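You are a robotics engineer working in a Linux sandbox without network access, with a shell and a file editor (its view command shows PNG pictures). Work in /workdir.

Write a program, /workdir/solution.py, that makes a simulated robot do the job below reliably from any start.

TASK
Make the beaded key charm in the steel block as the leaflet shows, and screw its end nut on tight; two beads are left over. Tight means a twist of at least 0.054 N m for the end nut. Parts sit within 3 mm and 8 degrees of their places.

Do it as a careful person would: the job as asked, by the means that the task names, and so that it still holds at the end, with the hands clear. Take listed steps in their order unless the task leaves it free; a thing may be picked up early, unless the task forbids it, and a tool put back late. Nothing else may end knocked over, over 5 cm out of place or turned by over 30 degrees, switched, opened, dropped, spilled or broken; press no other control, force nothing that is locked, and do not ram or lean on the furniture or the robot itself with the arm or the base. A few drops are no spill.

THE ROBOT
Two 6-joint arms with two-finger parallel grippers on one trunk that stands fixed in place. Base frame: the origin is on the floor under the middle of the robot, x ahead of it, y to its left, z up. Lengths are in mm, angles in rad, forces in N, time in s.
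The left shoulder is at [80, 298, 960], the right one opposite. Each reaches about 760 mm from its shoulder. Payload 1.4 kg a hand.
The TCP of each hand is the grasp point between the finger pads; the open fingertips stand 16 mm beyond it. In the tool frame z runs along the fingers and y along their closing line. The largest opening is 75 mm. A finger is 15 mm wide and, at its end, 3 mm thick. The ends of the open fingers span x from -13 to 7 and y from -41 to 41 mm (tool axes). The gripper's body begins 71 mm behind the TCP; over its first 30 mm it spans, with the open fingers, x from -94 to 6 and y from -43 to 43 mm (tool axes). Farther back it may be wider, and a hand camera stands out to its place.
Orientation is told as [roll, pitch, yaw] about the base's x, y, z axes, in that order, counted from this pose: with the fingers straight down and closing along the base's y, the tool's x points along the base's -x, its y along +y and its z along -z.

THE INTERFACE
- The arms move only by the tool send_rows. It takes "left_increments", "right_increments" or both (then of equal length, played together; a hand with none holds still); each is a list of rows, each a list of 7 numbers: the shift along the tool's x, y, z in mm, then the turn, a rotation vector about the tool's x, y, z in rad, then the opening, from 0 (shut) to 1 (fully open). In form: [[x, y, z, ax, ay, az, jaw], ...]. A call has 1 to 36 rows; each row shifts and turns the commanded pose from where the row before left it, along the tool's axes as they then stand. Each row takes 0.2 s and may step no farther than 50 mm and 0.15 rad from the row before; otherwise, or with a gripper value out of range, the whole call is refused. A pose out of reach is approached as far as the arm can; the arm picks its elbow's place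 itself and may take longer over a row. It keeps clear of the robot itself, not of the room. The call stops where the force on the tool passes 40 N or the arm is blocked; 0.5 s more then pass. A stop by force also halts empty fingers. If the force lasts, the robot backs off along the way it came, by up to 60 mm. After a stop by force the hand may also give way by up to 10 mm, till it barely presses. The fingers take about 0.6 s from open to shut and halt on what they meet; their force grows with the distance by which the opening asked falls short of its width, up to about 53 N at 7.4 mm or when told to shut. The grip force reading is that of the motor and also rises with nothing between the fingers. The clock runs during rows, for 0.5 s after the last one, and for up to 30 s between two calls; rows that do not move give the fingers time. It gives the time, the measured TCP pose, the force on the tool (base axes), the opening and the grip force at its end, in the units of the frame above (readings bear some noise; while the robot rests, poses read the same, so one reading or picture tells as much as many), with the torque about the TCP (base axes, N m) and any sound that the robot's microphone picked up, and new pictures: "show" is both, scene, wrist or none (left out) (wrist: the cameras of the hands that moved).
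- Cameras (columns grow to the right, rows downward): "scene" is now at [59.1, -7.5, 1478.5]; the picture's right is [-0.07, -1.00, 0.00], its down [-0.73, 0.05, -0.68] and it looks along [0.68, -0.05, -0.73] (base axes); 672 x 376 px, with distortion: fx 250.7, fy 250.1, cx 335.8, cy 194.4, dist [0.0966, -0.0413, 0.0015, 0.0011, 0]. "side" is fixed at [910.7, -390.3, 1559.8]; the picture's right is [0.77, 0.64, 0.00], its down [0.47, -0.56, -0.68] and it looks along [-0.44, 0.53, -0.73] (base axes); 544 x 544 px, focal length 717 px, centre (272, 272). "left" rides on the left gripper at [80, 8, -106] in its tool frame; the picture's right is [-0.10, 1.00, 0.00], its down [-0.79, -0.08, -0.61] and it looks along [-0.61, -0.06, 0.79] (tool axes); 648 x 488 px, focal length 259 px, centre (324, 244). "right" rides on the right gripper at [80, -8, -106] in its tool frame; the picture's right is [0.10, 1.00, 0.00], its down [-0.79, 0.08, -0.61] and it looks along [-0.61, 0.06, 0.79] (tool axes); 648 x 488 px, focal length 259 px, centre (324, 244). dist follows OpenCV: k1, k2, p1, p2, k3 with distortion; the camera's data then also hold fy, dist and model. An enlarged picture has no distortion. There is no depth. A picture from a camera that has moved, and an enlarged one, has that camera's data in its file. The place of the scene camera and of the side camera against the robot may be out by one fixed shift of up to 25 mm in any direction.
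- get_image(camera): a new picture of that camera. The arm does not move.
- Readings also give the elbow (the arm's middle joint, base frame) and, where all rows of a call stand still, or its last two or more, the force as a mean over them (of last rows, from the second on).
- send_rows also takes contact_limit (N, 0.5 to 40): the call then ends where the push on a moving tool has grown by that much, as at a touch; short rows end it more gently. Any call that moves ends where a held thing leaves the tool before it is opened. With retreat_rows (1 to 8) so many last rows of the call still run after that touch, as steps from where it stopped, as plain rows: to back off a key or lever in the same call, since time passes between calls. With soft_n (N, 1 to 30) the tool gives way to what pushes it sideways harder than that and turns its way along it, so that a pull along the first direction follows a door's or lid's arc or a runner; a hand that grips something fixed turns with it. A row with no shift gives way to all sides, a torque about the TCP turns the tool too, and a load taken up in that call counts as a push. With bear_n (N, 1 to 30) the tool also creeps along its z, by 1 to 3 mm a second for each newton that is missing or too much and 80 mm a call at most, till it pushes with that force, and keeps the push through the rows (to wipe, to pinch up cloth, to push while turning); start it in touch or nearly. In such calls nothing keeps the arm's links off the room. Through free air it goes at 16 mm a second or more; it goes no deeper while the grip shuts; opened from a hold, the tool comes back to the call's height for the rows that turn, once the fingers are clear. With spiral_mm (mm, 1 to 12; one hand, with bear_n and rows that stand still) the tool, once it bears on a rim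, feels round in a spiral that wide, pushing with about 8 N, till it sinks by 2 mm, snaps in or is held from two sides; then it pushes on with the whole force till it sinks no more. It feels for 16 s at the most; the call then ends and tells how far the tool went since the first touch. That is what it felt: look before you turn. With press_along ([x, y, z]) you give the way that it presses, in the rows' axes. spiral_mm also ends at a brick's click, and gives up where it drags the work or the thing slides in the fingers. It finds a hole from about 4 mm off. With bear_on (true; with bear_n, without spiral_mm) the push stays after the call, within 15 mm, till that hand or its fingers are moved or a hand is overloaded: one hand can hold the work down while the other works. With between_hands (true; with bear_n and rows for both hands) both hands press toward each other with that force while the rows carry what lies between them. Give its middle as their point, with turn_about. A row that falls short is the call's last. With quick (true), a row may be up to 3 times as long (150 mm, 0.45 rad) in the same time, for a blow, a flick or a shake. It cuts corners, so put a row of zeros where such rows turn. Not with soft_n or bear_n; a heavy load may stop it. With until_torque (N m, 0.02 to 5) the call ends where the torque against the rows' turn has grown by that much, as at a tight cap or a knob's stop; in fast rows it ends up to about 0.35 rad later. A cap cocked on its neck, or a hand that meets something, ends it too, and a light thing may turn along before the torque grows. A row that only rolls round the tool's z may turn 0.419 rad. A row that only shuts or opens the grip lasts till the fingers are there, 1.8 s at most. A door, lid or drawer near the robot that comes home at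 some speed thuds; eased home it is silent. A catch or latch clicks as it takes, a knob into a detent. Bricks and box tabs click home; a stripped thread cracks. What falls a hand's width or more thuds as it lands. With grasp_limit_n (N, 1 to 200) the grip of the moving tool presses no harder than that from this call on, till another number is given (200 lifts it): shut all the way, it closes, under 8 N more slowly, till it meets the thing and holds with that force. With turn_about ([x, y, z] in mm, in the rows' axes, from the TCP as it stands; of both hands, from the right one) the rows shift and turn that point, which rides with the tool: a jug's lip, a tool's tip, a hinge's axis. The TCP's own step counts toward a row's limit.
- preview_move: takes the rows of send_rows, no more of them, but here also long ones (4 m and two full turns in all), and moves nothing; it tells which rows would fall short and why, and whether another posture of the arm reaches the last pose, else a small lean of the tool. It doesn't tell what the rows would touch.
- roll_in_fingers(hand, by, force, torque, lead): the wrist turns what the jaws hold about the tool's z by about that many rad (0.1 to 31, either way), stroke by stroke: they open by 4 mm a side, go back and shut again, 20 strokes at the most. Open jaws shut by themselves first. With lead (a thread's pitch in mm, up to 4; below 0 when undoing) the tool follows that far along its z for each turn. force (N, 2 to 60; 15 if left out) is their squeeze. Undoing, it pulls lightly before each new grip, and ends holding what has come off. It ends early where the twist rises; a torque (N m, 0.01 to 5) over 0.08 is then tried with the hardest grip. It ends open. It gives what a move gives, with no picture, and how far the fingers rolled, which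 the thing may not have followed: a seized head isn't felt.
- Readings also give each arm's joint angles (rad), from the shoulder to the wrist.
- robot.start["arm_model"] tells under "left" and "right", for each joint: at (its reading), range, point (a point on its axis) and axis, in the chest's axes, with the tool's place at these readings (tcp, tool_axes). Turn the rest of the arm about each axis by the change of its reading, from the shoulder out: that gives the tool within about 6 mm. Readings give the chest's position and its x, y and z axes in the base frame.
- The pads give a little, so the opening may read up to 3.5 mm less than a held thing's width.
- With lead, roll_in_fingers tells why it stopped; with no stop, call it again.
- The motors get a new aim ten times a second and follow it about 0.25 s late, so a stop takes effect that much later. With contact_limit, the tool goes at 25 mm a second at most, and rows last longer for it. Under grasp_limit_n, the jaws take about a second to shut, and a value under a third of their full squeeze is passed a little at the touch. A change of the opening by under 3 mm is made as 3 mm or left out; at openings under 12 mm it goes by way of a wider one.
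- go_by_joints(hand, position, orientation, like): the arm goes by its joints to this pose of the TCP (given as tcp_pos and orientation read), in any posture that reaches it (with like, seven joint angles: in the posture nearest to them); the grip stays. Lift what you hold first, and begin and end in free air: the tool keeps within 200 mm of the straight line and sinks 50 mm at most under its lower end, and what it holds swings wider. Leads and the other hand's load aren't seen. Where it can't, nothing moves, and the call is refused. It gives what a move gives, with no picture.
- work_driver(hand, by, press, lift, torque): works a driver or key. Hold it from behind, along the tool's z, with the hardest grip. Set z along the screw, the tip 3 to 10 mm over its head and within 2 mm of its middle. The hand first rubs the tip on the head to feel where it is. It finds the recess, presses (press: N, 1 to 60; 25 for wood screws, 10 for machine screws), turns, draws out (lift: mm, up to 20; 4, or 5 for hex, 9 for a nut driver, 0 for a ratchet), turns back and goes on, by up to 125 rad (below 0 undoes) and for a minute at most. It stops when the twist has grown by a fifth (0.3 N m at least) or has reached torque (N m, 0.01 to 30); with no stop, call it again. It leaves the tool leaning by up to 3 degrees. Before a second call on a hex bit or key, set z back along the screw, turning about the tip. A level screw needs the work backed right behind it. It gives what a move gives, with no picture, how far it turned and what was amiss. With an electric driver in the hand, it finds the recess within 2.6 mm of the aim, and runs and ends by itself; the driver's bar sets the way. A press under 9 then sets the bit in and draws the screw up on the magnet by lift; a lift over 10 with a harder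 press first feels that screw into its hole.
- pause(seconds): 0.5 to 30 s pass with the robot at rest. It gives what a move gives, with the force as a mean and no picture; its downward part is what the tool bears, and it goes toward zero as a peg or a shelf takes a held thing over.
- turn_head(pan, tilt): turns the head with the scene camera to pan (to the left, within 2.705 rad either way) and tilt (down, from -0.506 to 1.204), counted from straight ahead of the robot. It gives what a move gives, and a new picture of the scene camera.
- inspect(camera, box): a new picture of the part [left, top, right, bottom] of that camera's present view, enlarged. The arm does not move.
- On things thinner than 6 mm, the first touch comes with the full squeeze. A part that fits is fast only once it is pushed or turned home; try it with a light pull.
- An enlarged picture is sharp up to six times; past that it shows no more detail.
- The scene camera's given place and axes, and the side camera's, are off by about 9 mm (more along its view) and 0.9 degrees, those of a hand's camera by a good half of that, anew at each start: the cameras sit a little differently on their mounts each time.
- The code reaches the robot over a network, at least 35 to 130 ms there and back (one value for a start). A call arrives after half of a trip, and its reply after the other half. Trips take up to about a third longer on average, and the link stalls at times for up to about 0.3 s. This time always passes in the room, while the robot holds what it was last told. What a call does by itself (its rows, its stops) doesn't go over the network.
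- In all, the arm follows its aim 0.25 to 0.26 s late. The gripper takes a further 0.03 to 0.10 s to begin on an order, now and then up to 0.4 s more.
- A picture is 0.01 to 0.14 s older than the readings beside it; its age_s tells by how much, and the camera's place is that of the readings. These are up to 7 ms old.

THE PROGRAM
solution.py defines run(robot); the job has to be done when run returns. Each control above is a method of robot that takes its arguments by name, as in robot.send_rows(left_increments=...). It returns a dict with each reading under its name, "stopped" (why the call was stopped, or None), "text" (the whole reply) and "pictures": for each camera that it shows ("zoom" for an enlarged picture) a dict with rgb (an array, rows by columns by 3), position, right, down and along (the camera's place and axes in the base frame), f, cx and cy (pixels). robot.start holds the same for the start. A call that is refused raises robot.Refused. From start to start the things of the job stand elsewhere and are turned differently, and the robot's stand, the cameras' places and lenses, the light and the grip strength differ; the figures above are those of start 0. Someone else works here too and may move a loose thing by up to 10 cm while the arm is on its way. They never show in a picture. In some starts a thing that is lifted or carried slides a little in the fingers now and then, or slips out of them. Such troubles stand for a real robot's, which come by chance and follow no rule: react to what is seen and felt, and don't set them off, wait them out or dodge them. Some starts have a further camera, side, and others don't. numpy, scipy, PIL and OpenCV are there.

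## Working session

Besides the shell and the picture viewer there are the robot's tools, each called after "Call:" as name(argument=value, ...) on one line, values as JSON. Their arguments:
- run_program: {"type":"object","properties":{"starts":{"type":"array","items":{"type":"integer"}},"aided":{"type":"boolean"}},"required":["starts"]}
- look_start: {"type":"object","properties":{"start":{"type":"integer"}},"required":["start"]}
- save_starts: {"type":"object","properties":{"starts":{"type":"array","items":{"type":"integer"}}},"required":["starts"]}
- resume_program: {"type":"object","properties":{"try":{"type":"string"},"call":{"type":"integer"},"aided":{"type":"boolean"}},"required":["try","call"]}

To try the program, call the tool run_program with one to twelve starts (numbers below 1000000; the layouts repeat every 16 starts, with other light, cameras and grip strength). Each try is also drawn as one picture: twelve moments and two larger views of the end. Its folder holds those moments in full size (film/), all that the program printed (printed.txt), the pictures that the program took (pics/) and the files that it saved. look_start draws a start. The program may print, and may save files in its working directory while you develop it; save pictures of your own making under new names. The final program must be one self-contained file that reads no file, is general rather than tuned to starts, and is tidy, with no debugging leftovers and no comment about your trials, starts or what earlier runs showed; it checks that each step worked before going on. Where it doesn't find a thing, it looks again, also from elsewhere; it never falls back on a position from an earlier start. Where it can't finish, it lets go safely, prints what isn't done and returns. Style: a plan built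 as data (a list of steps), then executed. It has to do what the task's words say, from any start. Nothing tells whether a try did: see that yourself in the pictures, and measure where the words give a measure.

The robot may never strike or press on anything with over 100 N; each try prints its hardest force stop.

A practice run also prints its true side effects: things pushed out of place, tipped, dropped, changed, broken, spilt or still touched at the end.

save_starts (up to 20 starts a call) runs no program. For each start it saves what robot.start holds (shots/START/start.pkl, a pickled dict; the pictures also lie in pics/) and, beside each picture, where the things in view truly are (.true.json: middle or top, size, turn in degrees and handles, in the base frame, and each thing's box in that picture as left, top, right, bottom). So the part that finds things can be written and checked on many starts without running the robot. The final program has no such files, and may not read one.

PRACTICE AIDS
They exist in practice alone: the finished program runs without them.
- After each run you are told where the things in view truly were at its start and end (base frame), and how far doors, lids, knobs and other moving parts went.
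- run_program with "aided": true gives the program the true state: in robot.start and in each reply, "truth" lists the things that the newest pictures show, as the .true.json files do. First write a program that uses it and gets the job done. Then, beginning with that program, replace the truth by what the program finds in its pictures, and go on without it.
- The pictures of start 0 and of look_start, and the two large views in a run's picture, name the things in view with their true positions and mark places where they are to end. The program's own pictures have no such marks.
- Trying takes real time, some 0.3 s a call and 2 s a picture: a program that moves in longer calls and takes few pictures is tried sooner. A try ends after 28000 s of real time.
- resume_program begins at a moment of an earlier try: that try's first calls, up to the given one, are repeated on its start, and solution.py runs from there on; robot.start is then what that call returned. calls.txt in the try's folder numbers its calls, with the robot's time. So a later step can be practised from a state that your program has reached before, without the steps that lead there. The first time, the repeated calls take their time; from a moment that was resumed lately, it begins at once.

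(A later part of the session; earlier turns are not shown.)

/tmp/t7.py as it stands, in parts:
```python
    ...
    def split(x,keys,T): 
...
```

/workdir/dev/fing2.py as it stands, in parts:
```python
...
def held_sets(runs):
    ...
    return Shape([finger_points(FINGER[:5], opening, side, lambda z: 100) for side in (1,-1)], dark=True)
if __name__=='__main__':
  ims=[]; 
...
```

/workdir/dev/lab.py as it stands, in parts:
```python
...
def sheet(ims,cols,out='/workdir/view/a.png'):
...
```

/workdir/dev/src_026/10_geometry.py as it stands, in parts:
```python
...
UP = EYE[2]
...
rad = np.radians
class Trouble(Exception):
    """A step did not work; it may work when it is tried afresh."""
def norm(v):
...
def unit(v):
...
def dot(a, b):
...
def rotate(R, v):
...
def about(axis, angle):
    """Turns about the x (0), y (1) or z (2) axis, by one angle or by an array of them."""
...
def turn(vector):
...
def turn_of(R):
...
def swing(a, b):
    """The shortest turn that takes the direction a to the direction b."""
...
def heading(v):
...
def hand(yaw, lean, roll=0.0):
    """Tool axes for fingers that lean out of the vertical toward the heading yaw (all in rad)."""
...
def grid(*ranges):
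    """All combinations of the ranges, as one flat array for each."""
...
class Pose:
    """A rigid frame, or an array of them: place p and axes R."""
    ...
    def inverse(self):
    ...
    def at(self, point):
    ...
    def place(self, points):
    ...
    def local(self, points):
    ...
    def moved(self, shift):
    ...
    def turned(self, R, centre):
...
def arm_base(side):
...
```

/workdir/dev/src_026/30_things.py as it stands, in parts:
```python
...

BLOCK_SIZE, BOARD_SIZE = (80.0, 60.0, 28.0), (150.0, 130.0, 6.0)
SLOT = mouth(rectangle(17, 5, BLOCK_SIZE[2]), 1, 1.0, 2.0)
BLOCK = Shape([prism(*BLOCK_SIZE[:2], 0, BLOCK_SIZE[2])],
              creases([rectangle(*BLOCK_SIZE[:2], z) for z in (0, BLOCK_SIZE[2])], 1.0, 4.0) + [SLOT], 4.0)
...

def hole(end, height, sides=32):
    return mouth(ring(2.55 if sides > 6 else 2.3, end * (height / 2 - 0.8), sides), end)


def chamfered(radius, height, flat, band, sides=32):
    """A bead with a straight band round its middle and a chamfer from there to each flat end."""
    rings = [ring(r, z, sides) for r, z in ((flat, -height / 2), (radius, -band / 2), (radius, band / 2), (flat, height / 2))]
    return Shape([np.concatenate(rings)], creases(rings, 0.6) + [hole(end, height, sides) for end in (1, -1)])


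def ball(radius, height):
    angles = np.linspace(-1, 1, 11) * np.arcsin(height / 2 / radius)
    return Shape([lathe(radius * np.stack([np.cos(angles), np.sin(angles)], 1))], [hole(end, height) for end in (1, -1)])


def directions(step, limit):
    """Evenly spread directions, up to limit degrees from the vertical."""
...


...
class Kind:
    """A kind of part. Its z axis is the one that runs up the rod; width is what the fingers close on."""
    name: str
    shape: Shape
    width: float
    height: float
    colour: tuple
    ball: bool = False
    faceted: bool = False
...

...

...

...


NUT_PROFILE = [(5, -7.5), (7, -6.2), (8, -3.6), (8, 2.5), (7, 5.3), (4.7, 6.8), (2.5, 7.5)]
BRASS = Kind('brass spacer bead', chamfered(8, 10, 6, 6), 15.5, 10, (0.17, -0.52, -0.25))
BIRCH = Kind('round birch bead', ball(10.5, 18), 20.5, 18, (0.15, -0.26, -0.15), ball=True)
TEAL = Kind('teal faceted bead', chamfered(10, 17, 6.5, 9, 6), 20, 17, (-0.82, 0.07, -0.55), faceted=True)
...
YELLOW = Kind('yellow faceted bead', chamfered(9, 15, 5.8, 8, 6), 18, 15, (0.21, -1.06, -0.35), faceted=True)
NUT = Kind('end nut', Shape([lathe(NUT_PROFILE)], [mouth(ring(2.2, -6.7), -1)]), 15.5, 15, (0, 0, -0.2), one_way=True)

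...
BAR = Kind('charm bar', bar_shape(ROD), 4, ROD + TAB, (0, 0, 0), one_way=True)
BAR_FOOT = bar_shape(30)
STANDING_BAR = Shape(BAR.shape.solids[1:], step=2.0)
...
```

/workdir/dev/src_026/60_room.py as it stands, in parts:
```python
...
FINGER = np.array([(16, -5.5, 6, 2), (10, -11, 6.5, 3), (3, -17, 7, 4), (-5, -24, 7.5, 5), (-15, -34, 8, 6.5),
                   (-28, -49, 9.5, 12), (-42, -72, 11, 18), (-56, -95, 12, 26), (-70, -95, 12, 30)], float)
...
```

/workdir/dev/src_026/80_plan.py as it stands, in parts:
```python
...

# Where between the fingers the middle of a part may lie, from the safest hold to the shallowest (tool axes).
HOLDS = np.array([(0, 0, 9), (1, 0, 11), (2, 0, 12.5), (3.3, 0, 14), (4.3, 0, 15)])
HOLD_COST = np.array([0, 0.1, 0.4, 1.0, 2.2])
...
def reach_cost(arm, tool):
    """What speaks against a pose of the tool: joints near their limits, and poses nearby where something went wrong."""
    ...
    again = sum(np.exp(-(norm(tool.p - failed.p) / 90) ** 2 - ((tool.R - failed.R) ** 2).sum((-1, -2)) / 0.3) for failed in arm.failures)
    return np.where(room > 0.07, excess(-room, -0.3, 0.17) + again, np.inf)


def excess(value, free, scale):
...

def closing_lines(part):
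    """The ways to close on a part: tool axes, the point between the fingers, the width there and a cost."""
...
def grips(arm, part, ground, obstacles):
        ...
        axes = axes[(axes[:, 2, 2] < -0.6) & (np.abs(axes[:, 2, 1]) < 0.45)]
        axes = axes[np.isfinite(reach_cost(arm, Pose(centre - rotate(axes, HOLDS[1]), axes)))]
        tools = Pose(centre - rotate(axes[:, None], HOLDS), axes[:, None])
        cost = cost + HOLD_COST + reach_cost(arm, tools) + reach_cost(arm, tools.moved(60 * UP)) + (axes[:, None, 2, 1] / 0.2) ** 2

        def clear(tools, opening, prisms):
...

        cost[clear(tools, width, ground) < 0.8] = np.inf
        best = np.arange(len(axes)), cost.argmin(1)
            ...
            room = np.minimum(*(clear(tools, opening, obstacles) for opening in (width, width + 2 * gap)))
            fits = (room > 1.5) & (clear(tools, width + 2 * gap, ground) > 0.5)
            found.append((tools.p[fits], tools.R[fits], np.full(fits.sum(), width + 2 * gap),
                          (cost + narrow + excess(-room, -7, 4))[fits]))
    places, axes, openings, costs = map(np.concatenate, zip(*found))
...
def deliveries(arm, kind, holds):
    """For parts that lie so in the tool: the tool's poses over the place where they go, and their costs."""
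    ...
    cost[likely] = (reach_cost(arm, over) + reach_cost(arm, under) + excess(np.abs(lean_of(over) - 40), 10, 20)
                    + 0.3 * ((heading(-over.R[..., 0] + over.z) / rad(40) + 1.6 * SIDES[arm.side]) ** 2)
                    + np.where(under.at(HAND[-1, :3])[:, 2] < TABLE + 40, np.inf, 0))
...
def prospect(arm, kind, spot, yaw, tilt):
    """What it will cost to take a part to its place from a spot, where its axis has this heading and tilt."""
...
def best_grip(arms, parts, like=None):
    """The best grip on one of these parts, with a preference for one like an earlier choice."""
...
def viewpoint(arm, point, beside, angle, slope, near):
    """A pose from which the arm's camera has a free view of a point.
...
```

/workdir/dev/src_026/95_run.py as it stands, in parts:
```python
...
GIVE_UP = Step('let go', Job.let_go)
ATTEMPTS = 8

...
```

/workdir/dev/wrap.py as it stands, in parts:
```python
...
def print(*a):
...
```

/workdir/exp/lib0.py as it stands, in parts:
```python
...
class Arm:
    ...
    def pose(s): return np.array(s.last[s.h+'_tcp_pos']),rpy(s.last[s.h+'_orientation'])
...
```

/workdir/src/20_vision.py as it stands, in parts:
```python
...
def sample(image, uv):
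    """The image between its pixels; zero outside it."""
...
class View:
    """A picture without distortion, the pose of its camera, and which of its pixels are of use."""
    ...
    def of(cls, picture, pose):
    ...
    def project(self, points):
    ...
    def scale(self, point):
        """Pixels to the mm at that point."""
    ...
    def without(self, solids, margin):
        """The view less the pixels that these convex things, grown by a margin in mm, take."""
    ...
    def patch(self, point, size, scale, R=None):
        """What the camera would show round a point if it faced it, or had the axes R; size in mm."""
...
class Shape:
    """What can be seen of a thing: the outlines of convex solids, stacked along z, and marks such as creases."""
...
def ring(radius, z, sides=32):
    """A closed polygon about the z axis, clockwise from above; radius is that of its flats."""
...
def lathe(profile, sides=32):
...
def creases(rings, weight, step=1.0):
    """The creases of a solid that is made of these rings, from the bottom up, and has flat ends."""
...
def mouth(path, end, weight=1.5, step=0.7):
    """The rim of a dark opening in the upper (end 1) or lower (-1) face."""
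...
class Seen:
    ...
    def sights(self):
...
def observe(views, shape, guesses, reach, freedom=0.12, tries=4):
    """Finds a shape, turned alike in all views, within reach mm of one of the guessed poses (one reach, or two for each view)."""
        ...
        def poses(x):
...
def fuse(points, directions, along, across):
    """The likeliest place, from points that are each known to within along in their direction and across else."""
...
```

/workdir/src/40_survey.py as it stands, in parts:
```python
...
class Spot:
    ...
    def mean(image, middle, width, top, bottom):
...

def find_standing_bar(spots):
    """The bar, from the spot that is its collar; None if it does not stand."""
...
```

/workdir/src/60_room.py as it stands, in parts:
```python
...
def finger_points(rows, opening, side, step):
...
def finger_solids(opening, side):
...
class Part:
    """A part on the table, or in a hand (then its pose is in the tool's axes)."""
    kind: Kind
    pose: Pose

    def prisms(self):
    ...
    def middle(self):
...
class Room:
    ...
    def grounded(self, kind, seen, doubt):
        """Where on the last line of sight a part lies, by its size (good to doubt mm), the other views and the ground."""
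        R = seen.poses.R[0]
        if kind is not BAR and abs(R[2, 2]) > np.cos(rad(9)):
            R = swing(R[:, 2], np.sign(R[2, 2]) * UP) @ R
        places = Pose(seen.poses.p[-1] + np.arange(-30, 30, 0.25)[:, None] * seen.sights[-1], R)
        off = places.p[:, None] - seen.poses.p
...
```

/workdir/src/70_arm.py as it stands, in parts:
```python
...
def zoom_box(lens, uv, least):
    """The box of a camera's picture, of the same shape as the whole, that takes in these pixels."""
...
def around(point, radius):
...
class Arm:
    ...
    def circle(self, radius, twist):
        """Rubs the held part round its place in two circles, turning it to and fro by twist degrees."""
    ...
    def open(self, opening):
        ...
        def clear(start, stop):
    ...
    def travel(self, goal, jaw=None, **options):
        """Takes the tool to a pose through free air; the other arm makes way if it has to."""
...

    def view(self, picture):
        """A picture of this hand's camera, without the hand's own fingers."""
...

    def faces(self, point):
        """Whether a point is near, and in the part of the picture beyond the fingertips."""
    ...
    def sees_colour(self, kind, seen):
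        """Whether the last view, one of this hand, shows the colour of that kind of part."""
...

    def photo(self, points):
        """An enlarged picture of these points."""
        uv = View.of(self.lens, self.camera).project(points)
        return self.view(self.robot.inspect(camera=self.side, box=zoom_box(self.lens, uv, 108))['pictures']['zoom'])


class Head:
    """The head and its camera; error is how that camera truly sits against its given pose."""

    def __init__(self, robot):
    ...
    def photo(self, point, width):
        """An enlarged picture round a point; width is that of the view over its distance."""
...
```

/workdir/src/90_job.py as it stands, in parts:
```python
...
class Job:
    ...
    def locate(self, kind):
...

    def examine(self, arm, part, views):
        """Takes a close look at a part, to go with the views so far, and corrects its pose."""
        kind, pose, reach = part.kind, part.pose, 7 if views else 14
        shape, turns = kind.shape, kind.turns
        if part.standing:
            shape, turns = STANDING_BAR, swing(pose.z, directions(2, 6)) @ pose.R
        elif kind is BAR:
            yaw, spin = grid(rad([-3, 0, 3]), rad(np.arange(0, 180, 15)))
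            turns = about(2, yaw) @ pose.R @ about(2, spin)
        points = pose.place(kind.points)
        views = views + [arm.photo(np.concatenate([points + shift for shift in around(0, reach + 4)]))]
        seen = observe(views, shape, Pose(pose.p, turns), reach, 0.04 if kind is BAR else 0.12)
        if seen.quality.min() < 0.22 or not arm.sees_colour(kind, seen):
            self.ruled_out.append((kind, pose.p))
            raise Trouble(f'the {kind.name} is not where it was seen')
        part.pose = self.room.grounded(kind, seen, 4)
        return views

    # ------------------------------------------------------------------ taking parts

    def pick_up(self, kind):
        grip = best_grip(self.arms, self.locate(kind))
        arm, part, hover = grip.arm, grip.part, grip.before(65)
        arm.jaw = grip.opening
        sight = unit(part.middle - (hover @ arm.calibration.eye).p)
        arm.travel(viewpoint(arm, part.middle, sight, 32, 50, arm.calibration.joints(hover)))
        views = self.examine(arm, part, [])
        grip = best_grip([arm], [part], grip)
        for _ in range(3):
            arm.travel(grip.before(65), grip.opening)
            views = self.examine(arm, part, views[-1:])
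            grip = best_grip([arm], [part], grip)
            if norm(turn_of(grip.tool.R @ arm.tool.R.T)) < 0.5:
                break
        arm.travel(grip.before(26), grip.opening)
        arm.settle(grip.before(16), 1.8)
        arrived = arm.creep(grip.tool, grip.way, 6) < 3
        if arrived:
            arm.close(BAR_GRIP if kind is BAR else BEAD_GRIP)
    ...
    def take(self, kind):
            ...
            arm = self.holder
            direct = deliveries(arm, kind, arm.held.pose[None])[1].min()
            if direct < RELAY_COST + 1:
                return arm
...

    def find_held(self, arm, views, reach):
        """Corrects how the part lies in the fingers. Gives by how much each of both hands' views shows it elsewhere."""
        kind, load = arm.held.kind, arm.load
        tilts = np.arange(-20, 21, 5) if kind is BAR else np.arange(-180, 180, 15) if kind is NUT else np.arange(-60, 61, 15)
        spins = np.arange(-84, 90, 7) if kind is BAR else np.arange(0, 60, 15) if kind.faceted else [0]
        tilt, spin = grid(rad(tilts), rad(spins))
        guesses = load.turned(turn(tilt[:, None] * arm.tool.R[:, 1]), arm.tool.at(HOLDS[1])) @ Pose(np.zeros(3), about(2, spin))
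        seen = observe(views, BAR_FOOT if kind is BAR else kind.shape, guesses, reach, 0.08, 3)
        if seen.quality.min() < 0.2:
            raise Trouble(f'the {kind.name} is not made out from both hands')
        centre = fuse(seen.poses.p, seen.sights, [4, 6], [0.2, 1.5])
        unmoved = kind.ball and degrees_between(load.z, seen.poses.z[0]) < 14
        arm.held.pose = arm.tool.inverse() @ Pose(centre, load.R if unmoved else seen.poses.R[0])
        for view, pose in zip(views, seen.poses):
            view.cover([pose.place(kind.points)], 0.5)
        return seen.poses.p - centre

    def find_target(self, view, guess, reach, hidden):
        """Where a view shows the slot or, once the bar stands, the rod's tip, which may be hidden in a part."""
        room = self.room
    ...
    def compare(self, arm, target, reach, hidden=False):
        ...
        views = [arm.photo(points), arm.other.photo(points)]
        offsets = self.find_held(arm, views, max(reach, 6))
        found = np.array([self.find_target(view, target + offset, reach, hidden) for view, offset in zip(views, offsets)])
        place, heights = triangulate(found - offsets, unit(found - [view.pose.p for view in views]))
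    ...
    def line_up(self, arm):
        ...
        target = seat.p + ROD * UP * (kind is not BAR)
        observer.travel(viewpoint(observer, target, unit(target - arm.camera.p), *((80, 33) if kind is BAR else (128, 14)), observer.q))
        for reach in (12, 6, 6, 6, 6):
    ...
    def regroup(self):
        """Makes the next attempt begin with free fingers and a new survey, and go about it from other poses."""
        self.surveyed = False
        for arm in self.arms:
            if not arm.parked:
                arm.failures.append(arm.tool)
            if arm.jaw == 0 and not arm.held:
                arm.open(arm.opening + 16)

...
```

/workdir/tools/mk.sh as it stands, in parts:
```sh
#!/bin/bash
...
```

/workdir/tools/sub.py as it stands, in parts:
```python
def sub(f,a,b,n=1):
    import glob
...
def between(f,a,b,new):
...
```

```bash
cd /workdir; cat > dev/held2.py <<'E'
exec(open('/workdir/dev/fing2.py').read().split("if __name__")[0])
def near_finger(tool,o,view,shift=0): 
    return [tool.place(s)+shift for s in finger_solids(o,np.sign(tool.local(view.pose.p)[1]))]
def front(o,side):
    rows=FINGER[:4]; P=finger_points(rows,o,side,lambda z:100); return P
class Tips(Shape):
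    def edges(self,view,pose):
        e,uv,n=Shape.edges(self,view,pose); k=e.ends[:,:,2].max(1)>-4.9; return e[k],uv[k],n[k]
R=[]
for run,call,views,shape,g,reach,tool,o,arm in held_sets(sys.argv[1:]):
    if shape is BAR_FOOT: continue
    v=views[1]; inside=cv2.erode((v.rgb.max(-1)>0).astype(np.float32),np.ones((3,3))); clean=View(v.rgb,v.pose,v.f,v.centre,inside)
    g=g.moved(-tool.local(g.p[len(g)//2])[1]*tool.R[:,1]); rr=[(1.5,reach),(reach,reach)]
    if shape is NUT.shape: g=g[9:16]
    A=observe(views,shape,g,reach,0.08,3)
    B=observe([views[0],clean],shape,g,rr,0.08,3)
    c=fuse(B.poses.p,B.sights,[4,6],[.2,1.5]); off=B.poses.p[1]-c
    T=Tips([front(o+.6,s) for s in (1,-1)],dark=True)
    e=observe([clean],T,tool.moved(off)[None],[(5,1.5)],0.01,1); foff=e.poses.p[0]-tool.p
    C=observe([views[0],clean.without(near_finger(tool,o,v,foff),0.8)],shape,g,rr,0.08,3)
    R.append((run,call,[(s.poses.p,s.poses.R[0],s.quality) for s in (A,B,C)],e.quality[0],foff,off))
    right=unit(np.cross(C.sights[1],UP))
    d=[dot(s.poses.p[1]-C.poses.p[1],right) for s in (A,B)]
    bad=max(map(abs,d))>0.6 or e.quality[0]<.3
    if bad:
        print(run[9:],call,'d',np.round(d,1),'q',A.quality,B.quality,C.quality,'fq %.2f'%e.quality[0],np.round((foff-off)@v.pose.R,1))
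        w=clean.patch(C.poses.p[1],36,7); z=220/w.rgb.shape[0]
        im=cv2.resize(np.clip(w.rgb*1.5,0,255).astype(np.uint8),None,fx=z,fy=z,interpolation=cv2.INTER_AREA)
        for sh,ps,col in ((T,e.poses[0],(255,255,0)),(shape,A.poses[1],(255,0,0)),(shape,B.poses[1],(0,120,255)),(shape,C.poses[1],(0,255,0))):
          for p in sh.edges(w,ps)[1]: cv2.circle(im,tuple(np.round(((p+.5)*z-.5)*16).astype(int).tolist()),5,col,-1,cv2.LINE_AA,4)
        im=im[::-1,::-1].copy(); cv2.putText(im,'%s/%d'%(run[9:],call),(2,11),0,.36,(255,255,0),1,cv2.LINE_AA); R[-1]+=(im,)
print(len(R),'finger q',np.percentile([r[3] for r in R],[0,5,25,50]), 'part q',[np.percentile([r[2][k][2][1] for r in R],[0,5,25,50]) for k in range(3)])
sheet([r[6] for r in R if len(r)>6][:24],6)
E
time python dev/held2.py 026_start2 026_start3 026_start5 026_start12
```

```text
2 177 d [0. 0.] q [0.53 0.66] [0.53 0.44] [0.53 0.6 ] fq 0.26 [-3.5 -1.6  0. ]
2 258 d [-0.  0.] q [0.5  0.75] [0.51 0.47] [0.5  0.73] fq 0.22 [ 4.1 -0.8 -0.8]
2 291 d [0.3 0.1] q [0.74 0.16] [0.73 0.27] [0.74 0.17] fq 0.27 [ 2.9 -1.6 -0.8]
2 306 d [-6.2  0. ] q [0.72 0.26] [0.72 0.26] [0.72 0.6 ] fq 0.41 [-0.8 -2.   1.2]
2 311 d [-0.5 -0.8] q [0.71 0.14] [0.7  0.22] [0.71 0.2 ] fq 0.27 [ 3.7 -1.3 -2.4]
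2 316 d [-0. -0.] q [0.72 0.47] [0.73 0.32] [0.72 0.45] fq 0.24 [-1.1 -1.4  1. ]
2 322 d [-0. -0.] q [0.73 0.58] [0.72 0.39] [0.73 0.66] fq 0.26 [-1.3 -1.6  1.6]
2 331 d [-0.  0.] q [0.7  0.57] [0.7  0.35] [0.7  0.62] fq 0.27 [-1.1 -1.5  0.8]
3 277 d [-0. -0.] q [0.73 0.47] [0.73 0.4 ] [0.73 0.51] fq 0.24 [-0.1  0.6 -2.3]
3 397 d [-0. -0.] q [0.45 0.62] [0.45 0.46] [0.46 0.58] fq 0.27 [-4.4 -1.9  1.1]
3 401 d [ 0. -0.] q [0.39 0.58] [0.39 0.4 ] [0.39 0.49] fq 0.23 [-4.   0.9  1.8]
3 404 d [ 0.  -0.1] q [0.39 0.63] [0.4  0.42] [0.4  0.54] fq 0.24 [-3.9  1.   1.1]
3 412 d [ 0. -0.] q [0.42 0.56] [0.42 0.39] [0.42 0.54] fq 0.30 [-3.  -0.8  1. ]
5 79 d [-0.  0.] q [0.49 0.55] [0.49 0.29] [0.48 0.48] fq 0.28 [-3.2 -1.8  0.2]
5 90 d [-0. -0.] q [0.52 0.51] [0.51 0.31] [0.52 0.48] fq 0.29 [-3.3 -1.9 -0.1]
5 233 d [-0.  -0.1] q [0.61 0.42] [0.61 0.34] [0.61 0.42] fq 0.30 [ 0.5  1.5 -3.6]
5 257 d [ 0. -0.] q [0.5  0.63] [0.5  0.38] [0.5  0.62] fq 0.28 [1.6 1.7 0.5]
5 260 d [-0.  0.] q [0.49 0.65] [0.48 0.38] [0.48 0.58] fq 0.16 [ 4.6 -0.8 -0.2]
5 268 d [-0. -0.] q [0.5  0.55] [0.5  0.33] [0.5  0.51] fq 0.16 [ 4.5 -1.   0.3]
5 288 d [0. 0.] q [0.53 0.63] [0.52 0.29] [0.53 0.42] fq 0.25 [ 4.3  1.8 -0.8]
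5 481 d [0. 0.] q [0.51 0.71] [0.51 0.41] [0.51 0.66] fq 0.29 [-4.7  0.3 -1.6]
5 489 d [ 0. -0.] q [0.11 0.74] [0.12 0.44] [0.15 0.68] fq 0.27 [-5.3  2.2 -0.9]
12 158 d [ 0. -0.] q [0.59 0.56] [0.59 0.35] [0.59 0.58] fq 0.28 [-2.2  0.5  1.3]
12 188 d [-0.   0.2] q [0.51 0.53] [0.5 0.4] [0.5  0.54] fq 0.27 [1.7 1.8 2.1]
12 191 d [ 0.  -0.1] q [0.44 0.5 ] [0.41 0.45] [0.42 0.5 ] fq 0.25 [0.9 1.4 1.2]
12 199 d [0.  0.1] q [0.44 0.51] [0.45 0.39] [0.44 0.51] fq 0.27 [ 0.4  1.3 -0.1]
12 254 d [-0. -0.] q [0.66 0.61] [0.66 0.38] [0.66 0.56] fq 0.14 [ 4.  -1.5  0.9]
12 384 d [-0.  0.] q [0.62 0.59] [0.61 0.41] [0.62 0.6 ] fq 0.29 [-1.2  1.6  0.2]
105 finger q [0.14 0.24 0.3  0.39] part q [array([0.14, 0.38, 0.52, 0.58]), array([0.22, 0.27, 0.35, 0.4 ]), array([0.17, 0.43, 0.55, 0.62])]
real	0m38.569s
user	0m46.377s
sys	0m0.716s
```

View /workdir/view/a.png

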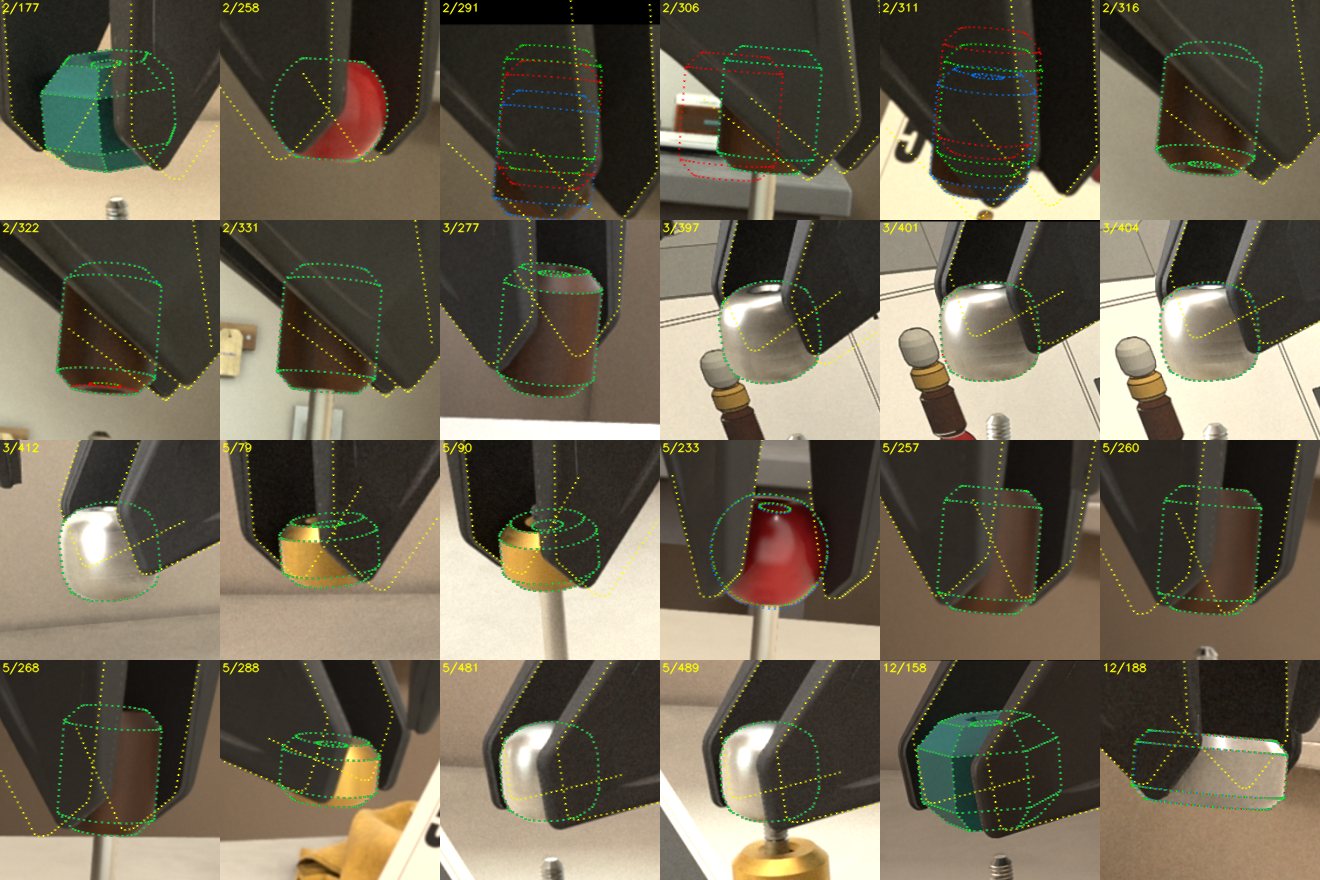

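```bash
cd /workdir; python - <<'E'
exec(open('tools/sub.py').read())
between('70','    def view(self, picture)','    def faces(','')
between('70','    def photo(self, points)','\n\nclass Head','''    def photo(self, points):
        """An enlarged picture of these points, without the hand's own fingers."""
        uv = View.of(self.lens, self.camera).project(points)
        picture = self.robot.inspect(camera=self.side, box=zoom_box(self.lens, uv, 108))['pictures']['zoom']
        fingers = [self.tool.place(solid) for side in (1, -1) for solid in finger_solids(self.opening, side)]
        return View.of(picture, self.camera).without(fingers, 0.5)
''')
# things
between('30','def hole(','def directions(','''def hole(end, height, sides=32):
    return mouth(ring(BORE if sides > 6 else 2.3, end * (height / 2 - 0.8), sides), end)


def chamfered(radius, height, flat, band, sides=32):
    """A bead with a straight band round its middle and a chamfer from there to each flat end."""
    rings = [ring(r, z, sides) for r, z in ((flat, -height / 2), (radius, -band / 2), (radius, band / 2), (flat, height / 2))]
    return Shape([np.concatenate(rings)], creases(rings, 0.6) + [hole(end, height, sides) for end in (1, -1)])


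def ball(radius, height):
    angles = np.linspace(-1, 1, 11) * np.arcsin(height / 2 / radius)
    return Shape([lathe(radius * np.stack([np.cos(angles), np.sin(angles)], 1))], [hole(end, height) for end in (1, -1)])


''')
sub('30','''BLOCK_SIZE, BOARD_SIZE = (80.0, 60.0, 28.0), (150.0, 130.0, 6.0)
''','''BLOCK_SIZE, BOARD_SIZE = (80.0, 60.0, 28.0), (150.0, 130.0, 6.0)
BORE, NUT_BORE = 2.55, 2.2
''')
sub('30','''    """A kind of part. Its z axis is the one that runs up the rod; width is what the fingers close on."""''','''    """A kind of part. Its z axis is the one that runs up the rod; width is what the fingers close on.

    The outline of a rounded one hardly tells how it is turned.
    """''')
sub('30','    ball: bool = False','    rounded: bool = False')
sub('30',', ball=True)',', rounded=True)',3)
sub('30','''NUT = Kind('end nut', Shape([lathe(NUT_PROFILE)], [mouth(ring(2.2, -6.7), -1)]), 15.5, 15, (0, 0, -0.2), one_way=True)''','''NUT = Kind('end nut', Shape([lathe(NUT_PROFILE)], [mouth(ring(NUT_BORE, -6.7), -1)]), 15.5, 15, (0, 0, -0.2),
           rounded=True, one_way=True)''')
sub('40','def find_standing_bar(','''def find_hole(kind, view, centre):
    """The axes of a rounded part, if the view shows the sharp rim of its dark hole; else None."""
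    grey = np.log(cv2.GaussianBlur(view.rgb.mean(-1), (0, 0), 0.15 * view.scale(centre)) + 10)
    axes = directions(3, 180)
    poses = Pose(centre, swing(UP, axes[dot(axes, unit(centre - view.pose.p)) > 0.3]))
    radius, z = NUT_BORE if kind is NUT else BORE, 0.8 - kind.height / 2
    inside, outside = (view.project(poses.place(ring(*rim, 16))) for rim in ((radius - 0.5, z), (radius + 0.5, z - 0.4)))
    step = np.percentile((sample(grey, outside) - sample(grey, inside)) * sample(view.free, inside), 30, axis=1)
    return poses.R[step.argmax()] if step.max() > 0.3 else None


def find_standing_bar(''')
# room
sub('60','''    """A part on the table, or in a hand (then its pose is in the tool's axes)."""
    kind: Kind
    pose: Pose
''','''    """A part on the table, or in a hand (then its pose is in the tool's axes). Of a studied one, the hole is known."""
    kind: Kind
    pose: Pose
    studied: bool = False
    mishaps: int = 0
''')
sub('60','''        if kind is not BAR and abs(R[2, 2]) > np.cos(rad(9)):
            R = swing(R[:, 2], np.sign(R[2, 2]) * UP) @ R
''','''        for even in (np.sign(R[2, 2]) * UP, unit(R[:, 2] * [1, 1, 0])) * (kind is not BAR):
            if dot(R[:, 2], even) > np.cos(rad(11)):
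                R = swing(R[:, 2], even) @ R
''')
# plan
between('80','# Where between the fingers','FLIP =','''# Where between the fingers the middle of a part lies best (tool axes), and by how much the tool may stay higher.
HOLD = np.array([0, 0, 10.0])
RAISES = np.array([0, 1.5, 3, 4.5, 5.5, 6.5])
''')
sub('80','''excess(-room, -0.3, 0.17) + again''','''excess(-room, -0.3, 0.17) + np.minimum(again, 1)''')
sub('80','def closing_lines(','''def hold_cost(point):
    """What speaks against holding a thing by this point, which is in the tool's axes: being near the pad's edge."""
    x, z = point[..., 0], point[..., 2]
    margin = np.minimum(np.minimum(17 - z, 7.3 - x), 0.75 * (x + 7.5) + 0.66 * (17 - z))
    return np.where(margin > 1.5, excess(-margin, -7, 4.2), np.inf)


def closing_lines(''')
sub('80','''rotate(axes, HOLDS[1]), axes)))]
        tools = Pose(centre - rotate(axes[:, None], HOLDS), axes[:, None])
        cost = cost + HOLD_COST + reach_cost(arm, tools) + reach_cost(arm, tools.moved(60 * UP)) + (axes[:, None, 2, 1] / 0.2) ** 2
''','''rotate(axes, HOLD), axes)))]
        tools = Pose(centre - rotate(axes[:, None], HOLD) + RAISES[:, None] * UP, axes[:, None])
        cost = (cost + hold_cost(tools.inverse().at(centre)) + (axes[:, None, 2, 1] / 0.2) ** 2
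                + reach_cost(arm, tools) + reach_cost(arm, tools.moved(60 * UP)))
''')
sub('80','+ 0.3 * ((heading(','+ 0.8 * ((heading(')
sub('80','cost[clear(tools, width, ground) < 0.8]','cost[clear(tools, width, ground) < 0.5]')
sub('80','(clear(tools, width + 2 * gap, ground) > 0.5)','(clear(tools, width + 2 * gap, ground) > 0.2)')
sub('80','fits = (room > 1.5)','fits = (room > 0.5)')
sub('80','excess(-room, -7, 4)','excess(-room, -6, 4)')
# job
between('90','    def examine(','    # ------------------------------------------------------------------ taking parts','''    def examine(self, arm, part, views):
        """Takes a close look at a part, to go with the views so far, and corrects its pose. Gives how it is seen."""
        kind, pose, reach = part.kind, part.pose, 7 if views or part.studied else 14
        shape, turns = kind.shape, pose.R[None] if part.studied else kind.turns
        if part.standing:
            shape, turns = STANDING_BAR, swing(pose.z, directions(2, 6)) @ pose.R
        elif kind is BAR:
            yaw, spin = grid(rad([-3, 0, 3]), rad(np.arange(0, 180, 15)))
            turns = about(2, yaw) @ pose.R @ about(2, spin)
        points = pose.place(kind.points)
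        views = views + [arm.photo(np.concatenate([points + shift for shift in around(0, reach + 4)]))]
        seen = observe(views, shape, Pose(pose.p, turns), reach, 0.04 if kind is BAR else 0.12)
        if seen.quality.mean() < 0.24 or seen.quality.min() < 0.12 or not arm.sees_colour(kind, seen):
            self.ruled_out.append((kind, pose.p))
            raise Trouble(f'the {kind.name} is not where it was seen')
        part.pose = self.room.grounded(kind, seen, 4)
        return seen

    def study(self, part):
        """Looks for the hole of a rounded part, from up to three sides; it is not where it would have been seen."""
        kind, views, turns = part.kind, [], part.kind.turns
        arm = min(self.arms, key=lambda arm: norm(part.pose.p - arm_base(arm.side)))
        part.studied = False
        for angle in heading(part.pose.p - arm_base(arm.side)) + rad([0, 100, -100]):
            arm.travel(viewpoint(arm, part.pose.p, hand(angle, rad(48))[:, 2], 0, 42, arm.q))
            seen = self.examine(arm, part, views)
            views, axes = seen.views, find_hole(kind, seen.views[-1], seen.poses.p[-1])
            if axes is not None:
                turns = axes[None]
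                break
            facing = dot(turns[..., 2], seen.sights[-1])
            turns = turns[(facing if kind.one_way else np.abs(facing)) < 0.55]
        if not len(turns):
            raise Trouble(f'the {kind.name} shows no hole')
        part.pose = self.room.grounded(kind, observe(views, kind.shape, Pose(part.pose.p, turns), 7), 4)
        part.studied = True

''')
sub('90','''        grip = best_grip(self.arms, self.locate(kind))
''','''        parts = self.locate(kind)
        if kind.rounded:
            self.study(parts[0])
        grip = best_grip(self.arms, parts)
''')
sub('90','''        views = self.examine(arm, part, [])
''','''        seen = self.examine(arm, part, [])
''')
sub('90','''            views = self.examine(arm, part, views[-1:])
''','''            seen = self.examine(arm, part, seen.views[-1:])
''')
sub('90','''            direct = deliveries(arm, kind, arm.held.pose[None])[1].min()
''','''            direct = deliveries(arm, kind, arm.held.pose[None])[1].min() + 100 * (arm.held.mishaps > 2)
''')
between('90','    def find_held(','    def find_target(','''    def find_held(self, arm, views, reach):
        """Corrects how the part lies in the fingers. Gives how both hands' views show it, and by how much elsewhere."""
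        kind, load = arm.held.kind, arm.load.moved(-arm.held.middle[1] * arm.tool.R[:, 1])
        tilts = np.arange(-20, 21, 5) if kind is BAR else np.arange(-30, 31, 10) if kind is NUT else np.arange(-60, 61, 15)
        spins = np.arange(-84, 90, 7) if kind is BAR else np.arange(0, 60, 15) if kind.faceted else [0]
        tilt, spin = grid(rad(tilts), rad(spins))
        guesses = load.turned(turn(tilt[:, None] * arm.tool.R[:, 1]), arm.tool.at(HOLD)) @ Pose(np.zeros(3), about(2, spin))
        reaches = [(reach if kind is BAR else 1.5, reach), (reach, reach)]
        seen = observe(views, BAR_FOOT if kind is BAR else kind.shape, guesses, reaches, 0.08, 3)
        if seen.quality.mean() < 0.25 or seen.quality.min() < 0.1:
            raise Trouble(f'the {kind.name} is not made out from both hands')
        centre, axes = fuse(seen.poses.p, seen.sights, [3, 6], [0.2, 2]), seen.poses.R[0]
        if kind.rounded:
            change = swing(load.z, axes[:, 2])
            axes = turn(turn_of(change) * np.clip(norm(turn_of(change)) / rad(24), 0, 1)) @ load.R
        arm.held.pose = arm.tool.inverse() @ Pose(centre, axes)
        return seen, seen.poses.p - centre

''')
sub('90','''        offsets = self.find_held(arm, views, max(reach, 6))
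''','''        seen, offsets = self.find_held(arm, views, max(reach, 6))
        views = [view.without([pose.place(arm.held.kind.points)], 0.5) for view, pose in zip(views, seen.poses)]
''')
sub('90','(128, 14)','(138, 14)')
sub('90','''        self.surveyed = False
        for arm in self.arms:
            if not arm.parked:''','''        self.surveyed = False
        prospect.cache_clear()
        for arm in self.arms:
            if arm.held:
                arm.held.mishaps += 1
            if not arm.parked:''')
sub('95','ATTEMPTS = 8','ATTEMPTS = 12')
E
grep -n "\.ball\b" src/*.py; python dev/plan_test.py 0 2 3 5 6 10 13 15 2>&1 | cut -c1-420
```

```text
0 cha/3 r c1.9 l33 z52 o17 >60,30(0.0) 0.2s | bra/0 r c2.6 l52 z13 o29 >63,52(0.0) 0.3s | bir/0 l c1.5 l52 z11 o34 >-59,52(0.0) 0.2s | tea/0 r c1.9 l45 z12 o36 >68,45(0.0) 0.2s | whi/0 l c2.6 l52 z13 o38 >-65,52(0.0) 0.2s | red/0 l c2.2 l45 z12 o32 >-65,45(0.0) 0.1s | wal/0 l c1.5 l52 z11 o29 >-65,52(0.0) 0.2s | bra/0 l c2.8 l52 z13 o29 >-60,52(0.0) 0.1s | end/0 r c2.9 l45 z14 o29 >62,45(0.0) 0.0s
   stroke [((130.0), (42.0), (40.00000000000016)), ((119.99999999999999), (50.0), (100.00000000000009))]
2 cha/3 r c2.0 l40 z48 o17 >60,37(0.0) 0.1s | bra/0 l c2.8 l52 z13 o29 >-64,52(0.0) 0.1s | bir/0 l c1.6 l52 z11 o34 >-60,52(0.0) 0.2s | tea/49 r c2.2 l-4 z11 o36 >60,45(0.0) 0.0s | whi/0 l c2.7 l52 z13 o38 >-65,52(0.0) 0.2s | red/180 l c2.2 l45 z12 o32 >-68,45(0.0) 0.1s | wal/0 l c1.6 l52 z11 o29 >-59,52(0.0) 0.2s | bra/51 r c3.7 l-6 z15 o29 >60,45(0.0) 0.0s | end/180 r c6.5 l53 z13 o29 >-6,-127(inf) 1.5s
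   stroke [((119.99999999999999), (50.0), (30.00000000000017)), ((115.0), (50.0), (90.0000000000001))]
3 cha/3 r c1.6 l33 z52 o17 >60,30(0.0) 0.2s | bra/0 r c2.2 l52 z13 o29 >67,52(0.0) 0.3s | bir/0 l c1.4 l37 z11 o34 >-68,37(0.0) 0.1s | tea/0 r c1.6 l45 z12 o36 >63,45(0.0) 0.1s | whi/23 l c3.3 l52 z14 o38 >-60,30(0.0) 0.1s | red/0 l c2.0 l45 z12 o32 >-64,45(0.0) 0.1s | wal/90 l c2.5 l-23 z13 o29 >-60,67(0.8) 0.0s | bra/0 l c2.6 l52 z13 o29 >-67,52(0.0) 0.1s | end/180 r c6.2 l53 z13 o29 >50,-127(inf) 1.7s
   stroke [((130.0), (42.0), (25.000000000000174)), ((130.0), (42.0), (100.00000000000009))]
5 incomplete 'slotted steel block'
6 cha/3 r c1.9 l33 z52 o17 >60,30(0.0) 0.1s | bra/0 l c2.5 l52 z13 o29 >-61,52(0.0) 0.2s | bir/0 l c1.5 l52 z11 o34 >-66,52(0.0) 0.2s | tea/49 r c2.9 l-4 z14 o36 >60,45(0.0) 0.1s | whi/0 l c2.5 l52 z13 o38 >-62,52(0.0) 0.2s | red/0 l c2.2 l45 z12 o32 >-61,45(0.0) 0.0s | wal/0 l c1.5 l52 z11 o29 >-59,52(0.0) 0.1s | bra/48 r c3.6 l-3 z15 o29 >60,45(0.0) 0.0s | end/90 r c7.9 l8 z14 o29 >-100,-82(inf) 0.6s
   stroke [((130.0), (42.0), (35.00000000000016)), ((130.0), (42.0), (100.00000000000009))]
10 cha/3 r c1.7 l33 z52 o17 >60,30(0.0) 0.2s | bra/0 r c2.4 l38 z14 o29 >61,38(0.0) 0.2s | bir/0 l c1.3 l53 z11 o34 >-61,53(0.0) 0.2s | tea/90 r c4.6 l-15 z10 o30 >60,75(1.6) 0.0s | whi/0 l c2.4 l52 z13 o38 >-67,52(0.0) 0.2s | red/0 l c2.0 l45 z12 o32 >-60,45(0.0) 0.1s | wal/0 l c1.5 l52 z11 o29 >-67,52(0.0) 0.2s | bra/0 l c2.5 l52 z13 o29 >-65,52(0.0) 0.1s | end/0 r c2.4 l45 z13 o29 >67,45(0.0) 0.1s
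   stroke [((130.0), (42.0), (30.00000000000017)), ((130.0), (42.0), (105.00000000000009))]
13 cha/3 r c1.8 l33 z52 o17 >60,30(0.0) 0.2s | bra/0 r c2.4 l52 z13 o29 >68,52(0.0) 0.2s | bir/0 l c1.6 l52 z11 o34 >-68,52(0.0) 0.1s | tea/0 l c1.9 l45 z12 o36 >-59,45(0.0) 0.2s | whi/28 l c2.7 l50 z14 o38 >-60,22(0.1) 0.1s | red/0 l c2.0 l45 z12 o32 >-65,45(0.0) 0.1s | wal/90 l c6.2 l-0 z10 o33 >-135,-90(inf) 0.8s | bra/0 l c2.6 l52 z13 o29 >-68,52(0.0) 0.1s | end/0 r c2.3 l45 z13 o29 >66,45(0.0) 0.1s
   stroke [((130.0), (42.0), (40.00000000000016)), ((115.0), (50.0), (105.00000000000009))]
15 cha/3 r c1.7 l33 z52 o17 >60,30(0.0) 0.2s | bra/0 r c2.4 l52 z13 o29 >62,52(0.0) 0.3s | bir/0 l c1.5 l52 z11 o34 >-64,52(0.0) 0.2s | tea/0 r c1.6 l45 z12 o36 >69,45(0.0) 0.2s | whi/0 l c2.6 l52 z13 o38 >-65,52(0.0) 0.2s | red/0 l c2.0 l45 z12 o32 >-67,45(0.0) 0.1s | wal/0 l c1.5 l52 z11 o29 >-60,52(0.0) 0.2s | bra/0 l c2.5 l52 z13 o29 >-66,52(0.0) 0.2s | end/180 r c6.0 l53 z13 o29 >-158,-127(inf) 2.5s
   stroke [((130.0), (42.0), (25.000000000000174)), ((130.0), (42.0), (100.00000000000009))]
```

```bash
cd /workdir; tools/mk.sh
```

```text
(no output)
```

Call:
run_program(starts=[18,19,22,31], aided=true)

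```text
start 18: the program ran to its end; ended at 779 s after 527 calls; force stops 0; side effects: none; picture: runs/027_start18/film.png
truly, at the start (base frame, mm): charm bar middle [574.0, -121.0, 810.0], turned -93.0 degrees; brass spacer bead middle [564.0, 202.0, 751.0], turned 44.0 degrees; round birch bead middle [468.0, 222.0, 755.0], turned -80.0 degrees; teal faceted bead middle [460.0, -133.0, 750.0], turned 18.0 degrees; white disc bead middle [507.0, 171.0, 751.0], turned -135.0 degrees; round red bead middle [596.0, 263.0, 748.0], turned 94.0 degrees; walnut barrel bead middle [472.0, 251.0, 756.0], turned -81.0 degrees; brass spacer bead middle [489.0, -238.0, 748.0], turned -36.0 degrees; end nut middle [547.0, -260.0, 747.0], turned -8.0 degrees; bead board middle [509.0, 204.0, 743.0], turned -81.0 degrees; round blue bead middle [552.0, 158.0, 754.0], turned -81.0 degrees; slotted steel block middle [562.0, 18.0, 754.0], turned -90.0 degrees; yellow faceted bead middle [507.0, -160.0, 753.0], turned -93.0 degrees; bar board middle [537.0, -160.0, 748.0], turned -93.0 degrees
truly, at the end (base frame, mm): charm bar middle [562.0, 18.0, 817.0], turned -89.0 degrees; brass spacer bead middle [562.0, 17.0, 776.0], turned -16.0 degrees; round birch bead middle [562.0, 17.0, 790.0], turned 156.0 degrees; teal faceted bead middle [562.0, 18.0, 807.0], turned 79.0 degrees; white disc bead middle [562.0, 18.0, 821.0], turned -113.0 degrees; round red bead middle [562.0, 18.0, 835.0], turned 31.0 degrees; walnut barrel bead middle [562.0, 18.0, 852.0], turned 176.0 degrees; brass spacer bead middle [562.0, 18.0, 867.0], turned 30.0 degrees; end nut middle [562.0, 18.0, 881.0], turned 67.0 degrees; bead board middle [509.0, 204.0, 743.0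], turned -81.0 degrees
[383] start the end nut: the end nut does not go in its place
[527] The charm is made and its nut is tight.

start 19: the program ran to its end; ended at 753 s after 480 calls; force stops 0; side effects: none; picture: runs/027_start19/film.png
truly, at the start (base frame, mm): charm bar middle [477.0, -172.0, 810.0], turned -90.0 degrees; brass spacer bead middle [467.0, 157.0, 751.0], turned -163.0 degrees; round birch bead middle [362.0, 172.0, 749.0], turned 108.0 degrees; teal faceted bead middle [361.0, -179.0, 748.0], turned 47.0 degrees; white disc bead middle [400.0, 66.0, 749.0], turned -178.0 degrees; round red bead middle [529.0, 234.0, 748.0], turned -146.0 degrees; walnut barrel bead middle [393.0, 246.0, 748.0], turned -178.0 degrees; brass spacer bead middle [378.0, -258.0, 751.0], turned 113.0 degrees; end nut middle [472.0, -311.0, 747.0], turned -70.0 degrees; bead board middle [442.0, 148.0, 743.0], turned -90.0 degrees; round blue bead middle [478.0, 96.0, 754.0], turned -90.0 degrees; slotted steel block middle [462.0, -32.0, 754.0], turned -90.0 degrees; yellow faceted bead middle [412.0, -214.0, 753.0], turned -90.0 degrees; bar board middle [442.0, -212.0, 748.0], turned -90.0 degrees; leaflet middle [664.0, -58.0, 873.0], turned -85.0 degrees
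truly, at the end (base frame, mm): charm bar middle [462.0, -32.0, 817.0], turned -88.0 degrees; brass spacer bead middle [462.0, -32.0, 867.0], turned -126.0 degrees; round birch bead middle [462.0, -32.0, 790.0], turned 17.0 degrees; teal faceted bead middle [462.0, -32.0, 807.0], turned 117.0 degrees; white disc bead middle [462.0, -32.0, 821.0], turned -152.0 degrees; round red bead middle [462.0, -32.0, 835.0], turned 140.0 degrees; walnut barrel bead middle [462.0, -32.0, 852.0], turned -11.0 degrees; brass spacer bead middle [462.0, -32.0, 776.0], turned -143.0 degrees; end nut middle [462.0, -32.0, 881.0], turned 159.0 degrees; yellow faceted bead middle [411.0, -214.0, 753.0], turned -90.0 degrees; bar board middle [441.0, -212.0, 748.0], turned -90.0 degrees; bead board middle [442.0, 148.0, 743.0], turned -90.0 degrees
[349] start the end nut: the hands do not agree on the place for the end nut
[480] The charm is made and its nut is tight.

start 22: the program ran to its end; ended at 766 s after 497 calls; force stops 0; side effects: none; picture: runs/027_start22/film.png
truly, at the start (base frame, mm): charm bar middle [541.0, -113.0, 810.0], turned -88.0 degrees; brass spacer bead middle [451.0, 202.0, 751.0], turned -79.0 degrees; round birch bead middle [417.0, 188.0, 755.0], turned -74.0 degrees; teal faceted bead middle [475.0, -70.0, 750.0], turned 116.0 degrees; white disc bead middle [423.0, 118.0, 751.0], turned -18.0 degrees; round red bead middle [616.0, 262.0, 748.0], turned -9.0 degrees; walnut barrel bead middle [418.0, 254.0, 756.0], turned -31.0 degrees; brass spacer bead middle [444.0, -234.0, 748.0], turned -58.0 degrees; end nut middle [547.0, -43.0, 747.0], turned 145.0 degrees; bead board middle [445.0, 197.0, 743.0], turned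 -74.0 degrees; round blue bead middle [494.0, 156.0, 754.0], turned -74.0 degrees; slotted steel block middle [512.0, 18.0, 754.0], turned -90.0 degrees; yellow faceted bead middle [477.0, -157.0, 753.0], turned -88.0 degrees; bar board middle [507.0, -154.0, 748.0], turned -88.0 degrees
truly, at the end (base frame, mm): charm bar middle [512.0, 18.0, 817.0], turned -90.0 degrees; brass spacer bead middle [512.0, 18.0, 776.0], turned -82.0 degrees; round birch bead middle [512.0, 18.0, 790.0], turned -66.0 degrees; teal faceted bead middle [512.0, 18.0, 807.0], turned 90.0 degrees; white disc bead middle [512.0, 18.0, 821.0], turned -7.0 degrees; round red bead middle [512.0, 18.0, 835.0], turned -94.0 degrees; walnut barrel bead middle [512.0, 18.0, 852.0], turned -166.0 degrees; brass spacer bead middle [512.0, 18.0, 867.0], turned -72.0 degrees; end nut middle [512.0, 18.0, 881.0], turned -45.0 degrees; bead board middle [446.0, 194.0, 743.0], turned -74.0 degrees; yellow faceted bead middle [477.0, -157.0, 753.0], turned -88.0 degrees
[479] screw the end nut tight: the right arm cannot reach there
[497] The charm is made and its nut is tight.

start 31: the program ran to its end; ended at 722 s after 475 calls; force stops 0; side effects: none; picture: runs/027_start31/film.png
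truly, at the start (base frame, mm): charm bar middle [505.0, -169.0, 810.0], turned -92.0 degrees; brass spacer bead middle [452.0, 143.0, 751.0], turned 166.0 degrees; round birch bead middle [409.0, 130.0, 755.0], turned 74.0 degrees; teal faceted bead middle [366.0, -172.0, 748.0], turned 11.0 degrees; white disc bead middle [432.0, 81.0, 751.0], turned 135.0 degrees; round red bead middle [548.0, 245.0, 748.0], turned -33.0 degrees; walnut barrel bead middle [412.0, 200.0, 756.0], turned -90.0 degrees; brass spacer bead middle [436.0, -258.0, 751.0], turned -92.0 degrees; end nut middle [374.0, -280.0, 747.0], turned 166.0 degrees; yellow faceted bead middle [438.0, -208.0, 753.0], turned -92.0 degrees; slotted steel block middle [462.0, -32.0, 754.0], turned -90.0 degrees; bar board middle [468.0, -207.0, 748.0], turned -92.0 degrees; round blue bead middle [478.0, 96.0, 754.0], turned -90.0 degrees; bead board middle [442.0, 148.0, 743.0], turned -90.0 degrees; leaflet middle [696.0, -57.0, 873.0], turned -104.0 degrees
truly, at the end (base frame, mm): charm bar middle [462.0, -32.0, 817.0], turned -88.0 degrees; brass spacer bead middle [462.0, -32.0, 867.0], turned 176.0 degrees; round birch bead middle [462.0, -32.0, 790.0], turned 111.0 degrees; teal faceted bead middle [462.0, -32.0, 807.0], turned -32.0 degrees; white disc bead middle [461.0, -32.0, 821.0], turned 176.0 degrees; round red bead middle [462.0, -32.0, 835.0], turned -101.0 degrees; walnut barrel bead middle [462.0, -32.0, 852.0], turned -178.0 degrees; brass spacer bead middle [461.0, -32.0, 776.0], turned -117.0 degrees; end nut middle [462.0, -32.0, 881.0], turned -77.0 degrees; yellow faceted bead middle [436.0, -209.0, 753.0], turned -92.0 degrees; bar board middle [466.0, -208.0, 748.0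], turned -92.0 degrees; bead board middle [444.0, 147.0, 743.0], turned -90.0 degrees
[349] start the end nut: the end nut does not go in its place
[475] The charm is made and its nut is tight.
```

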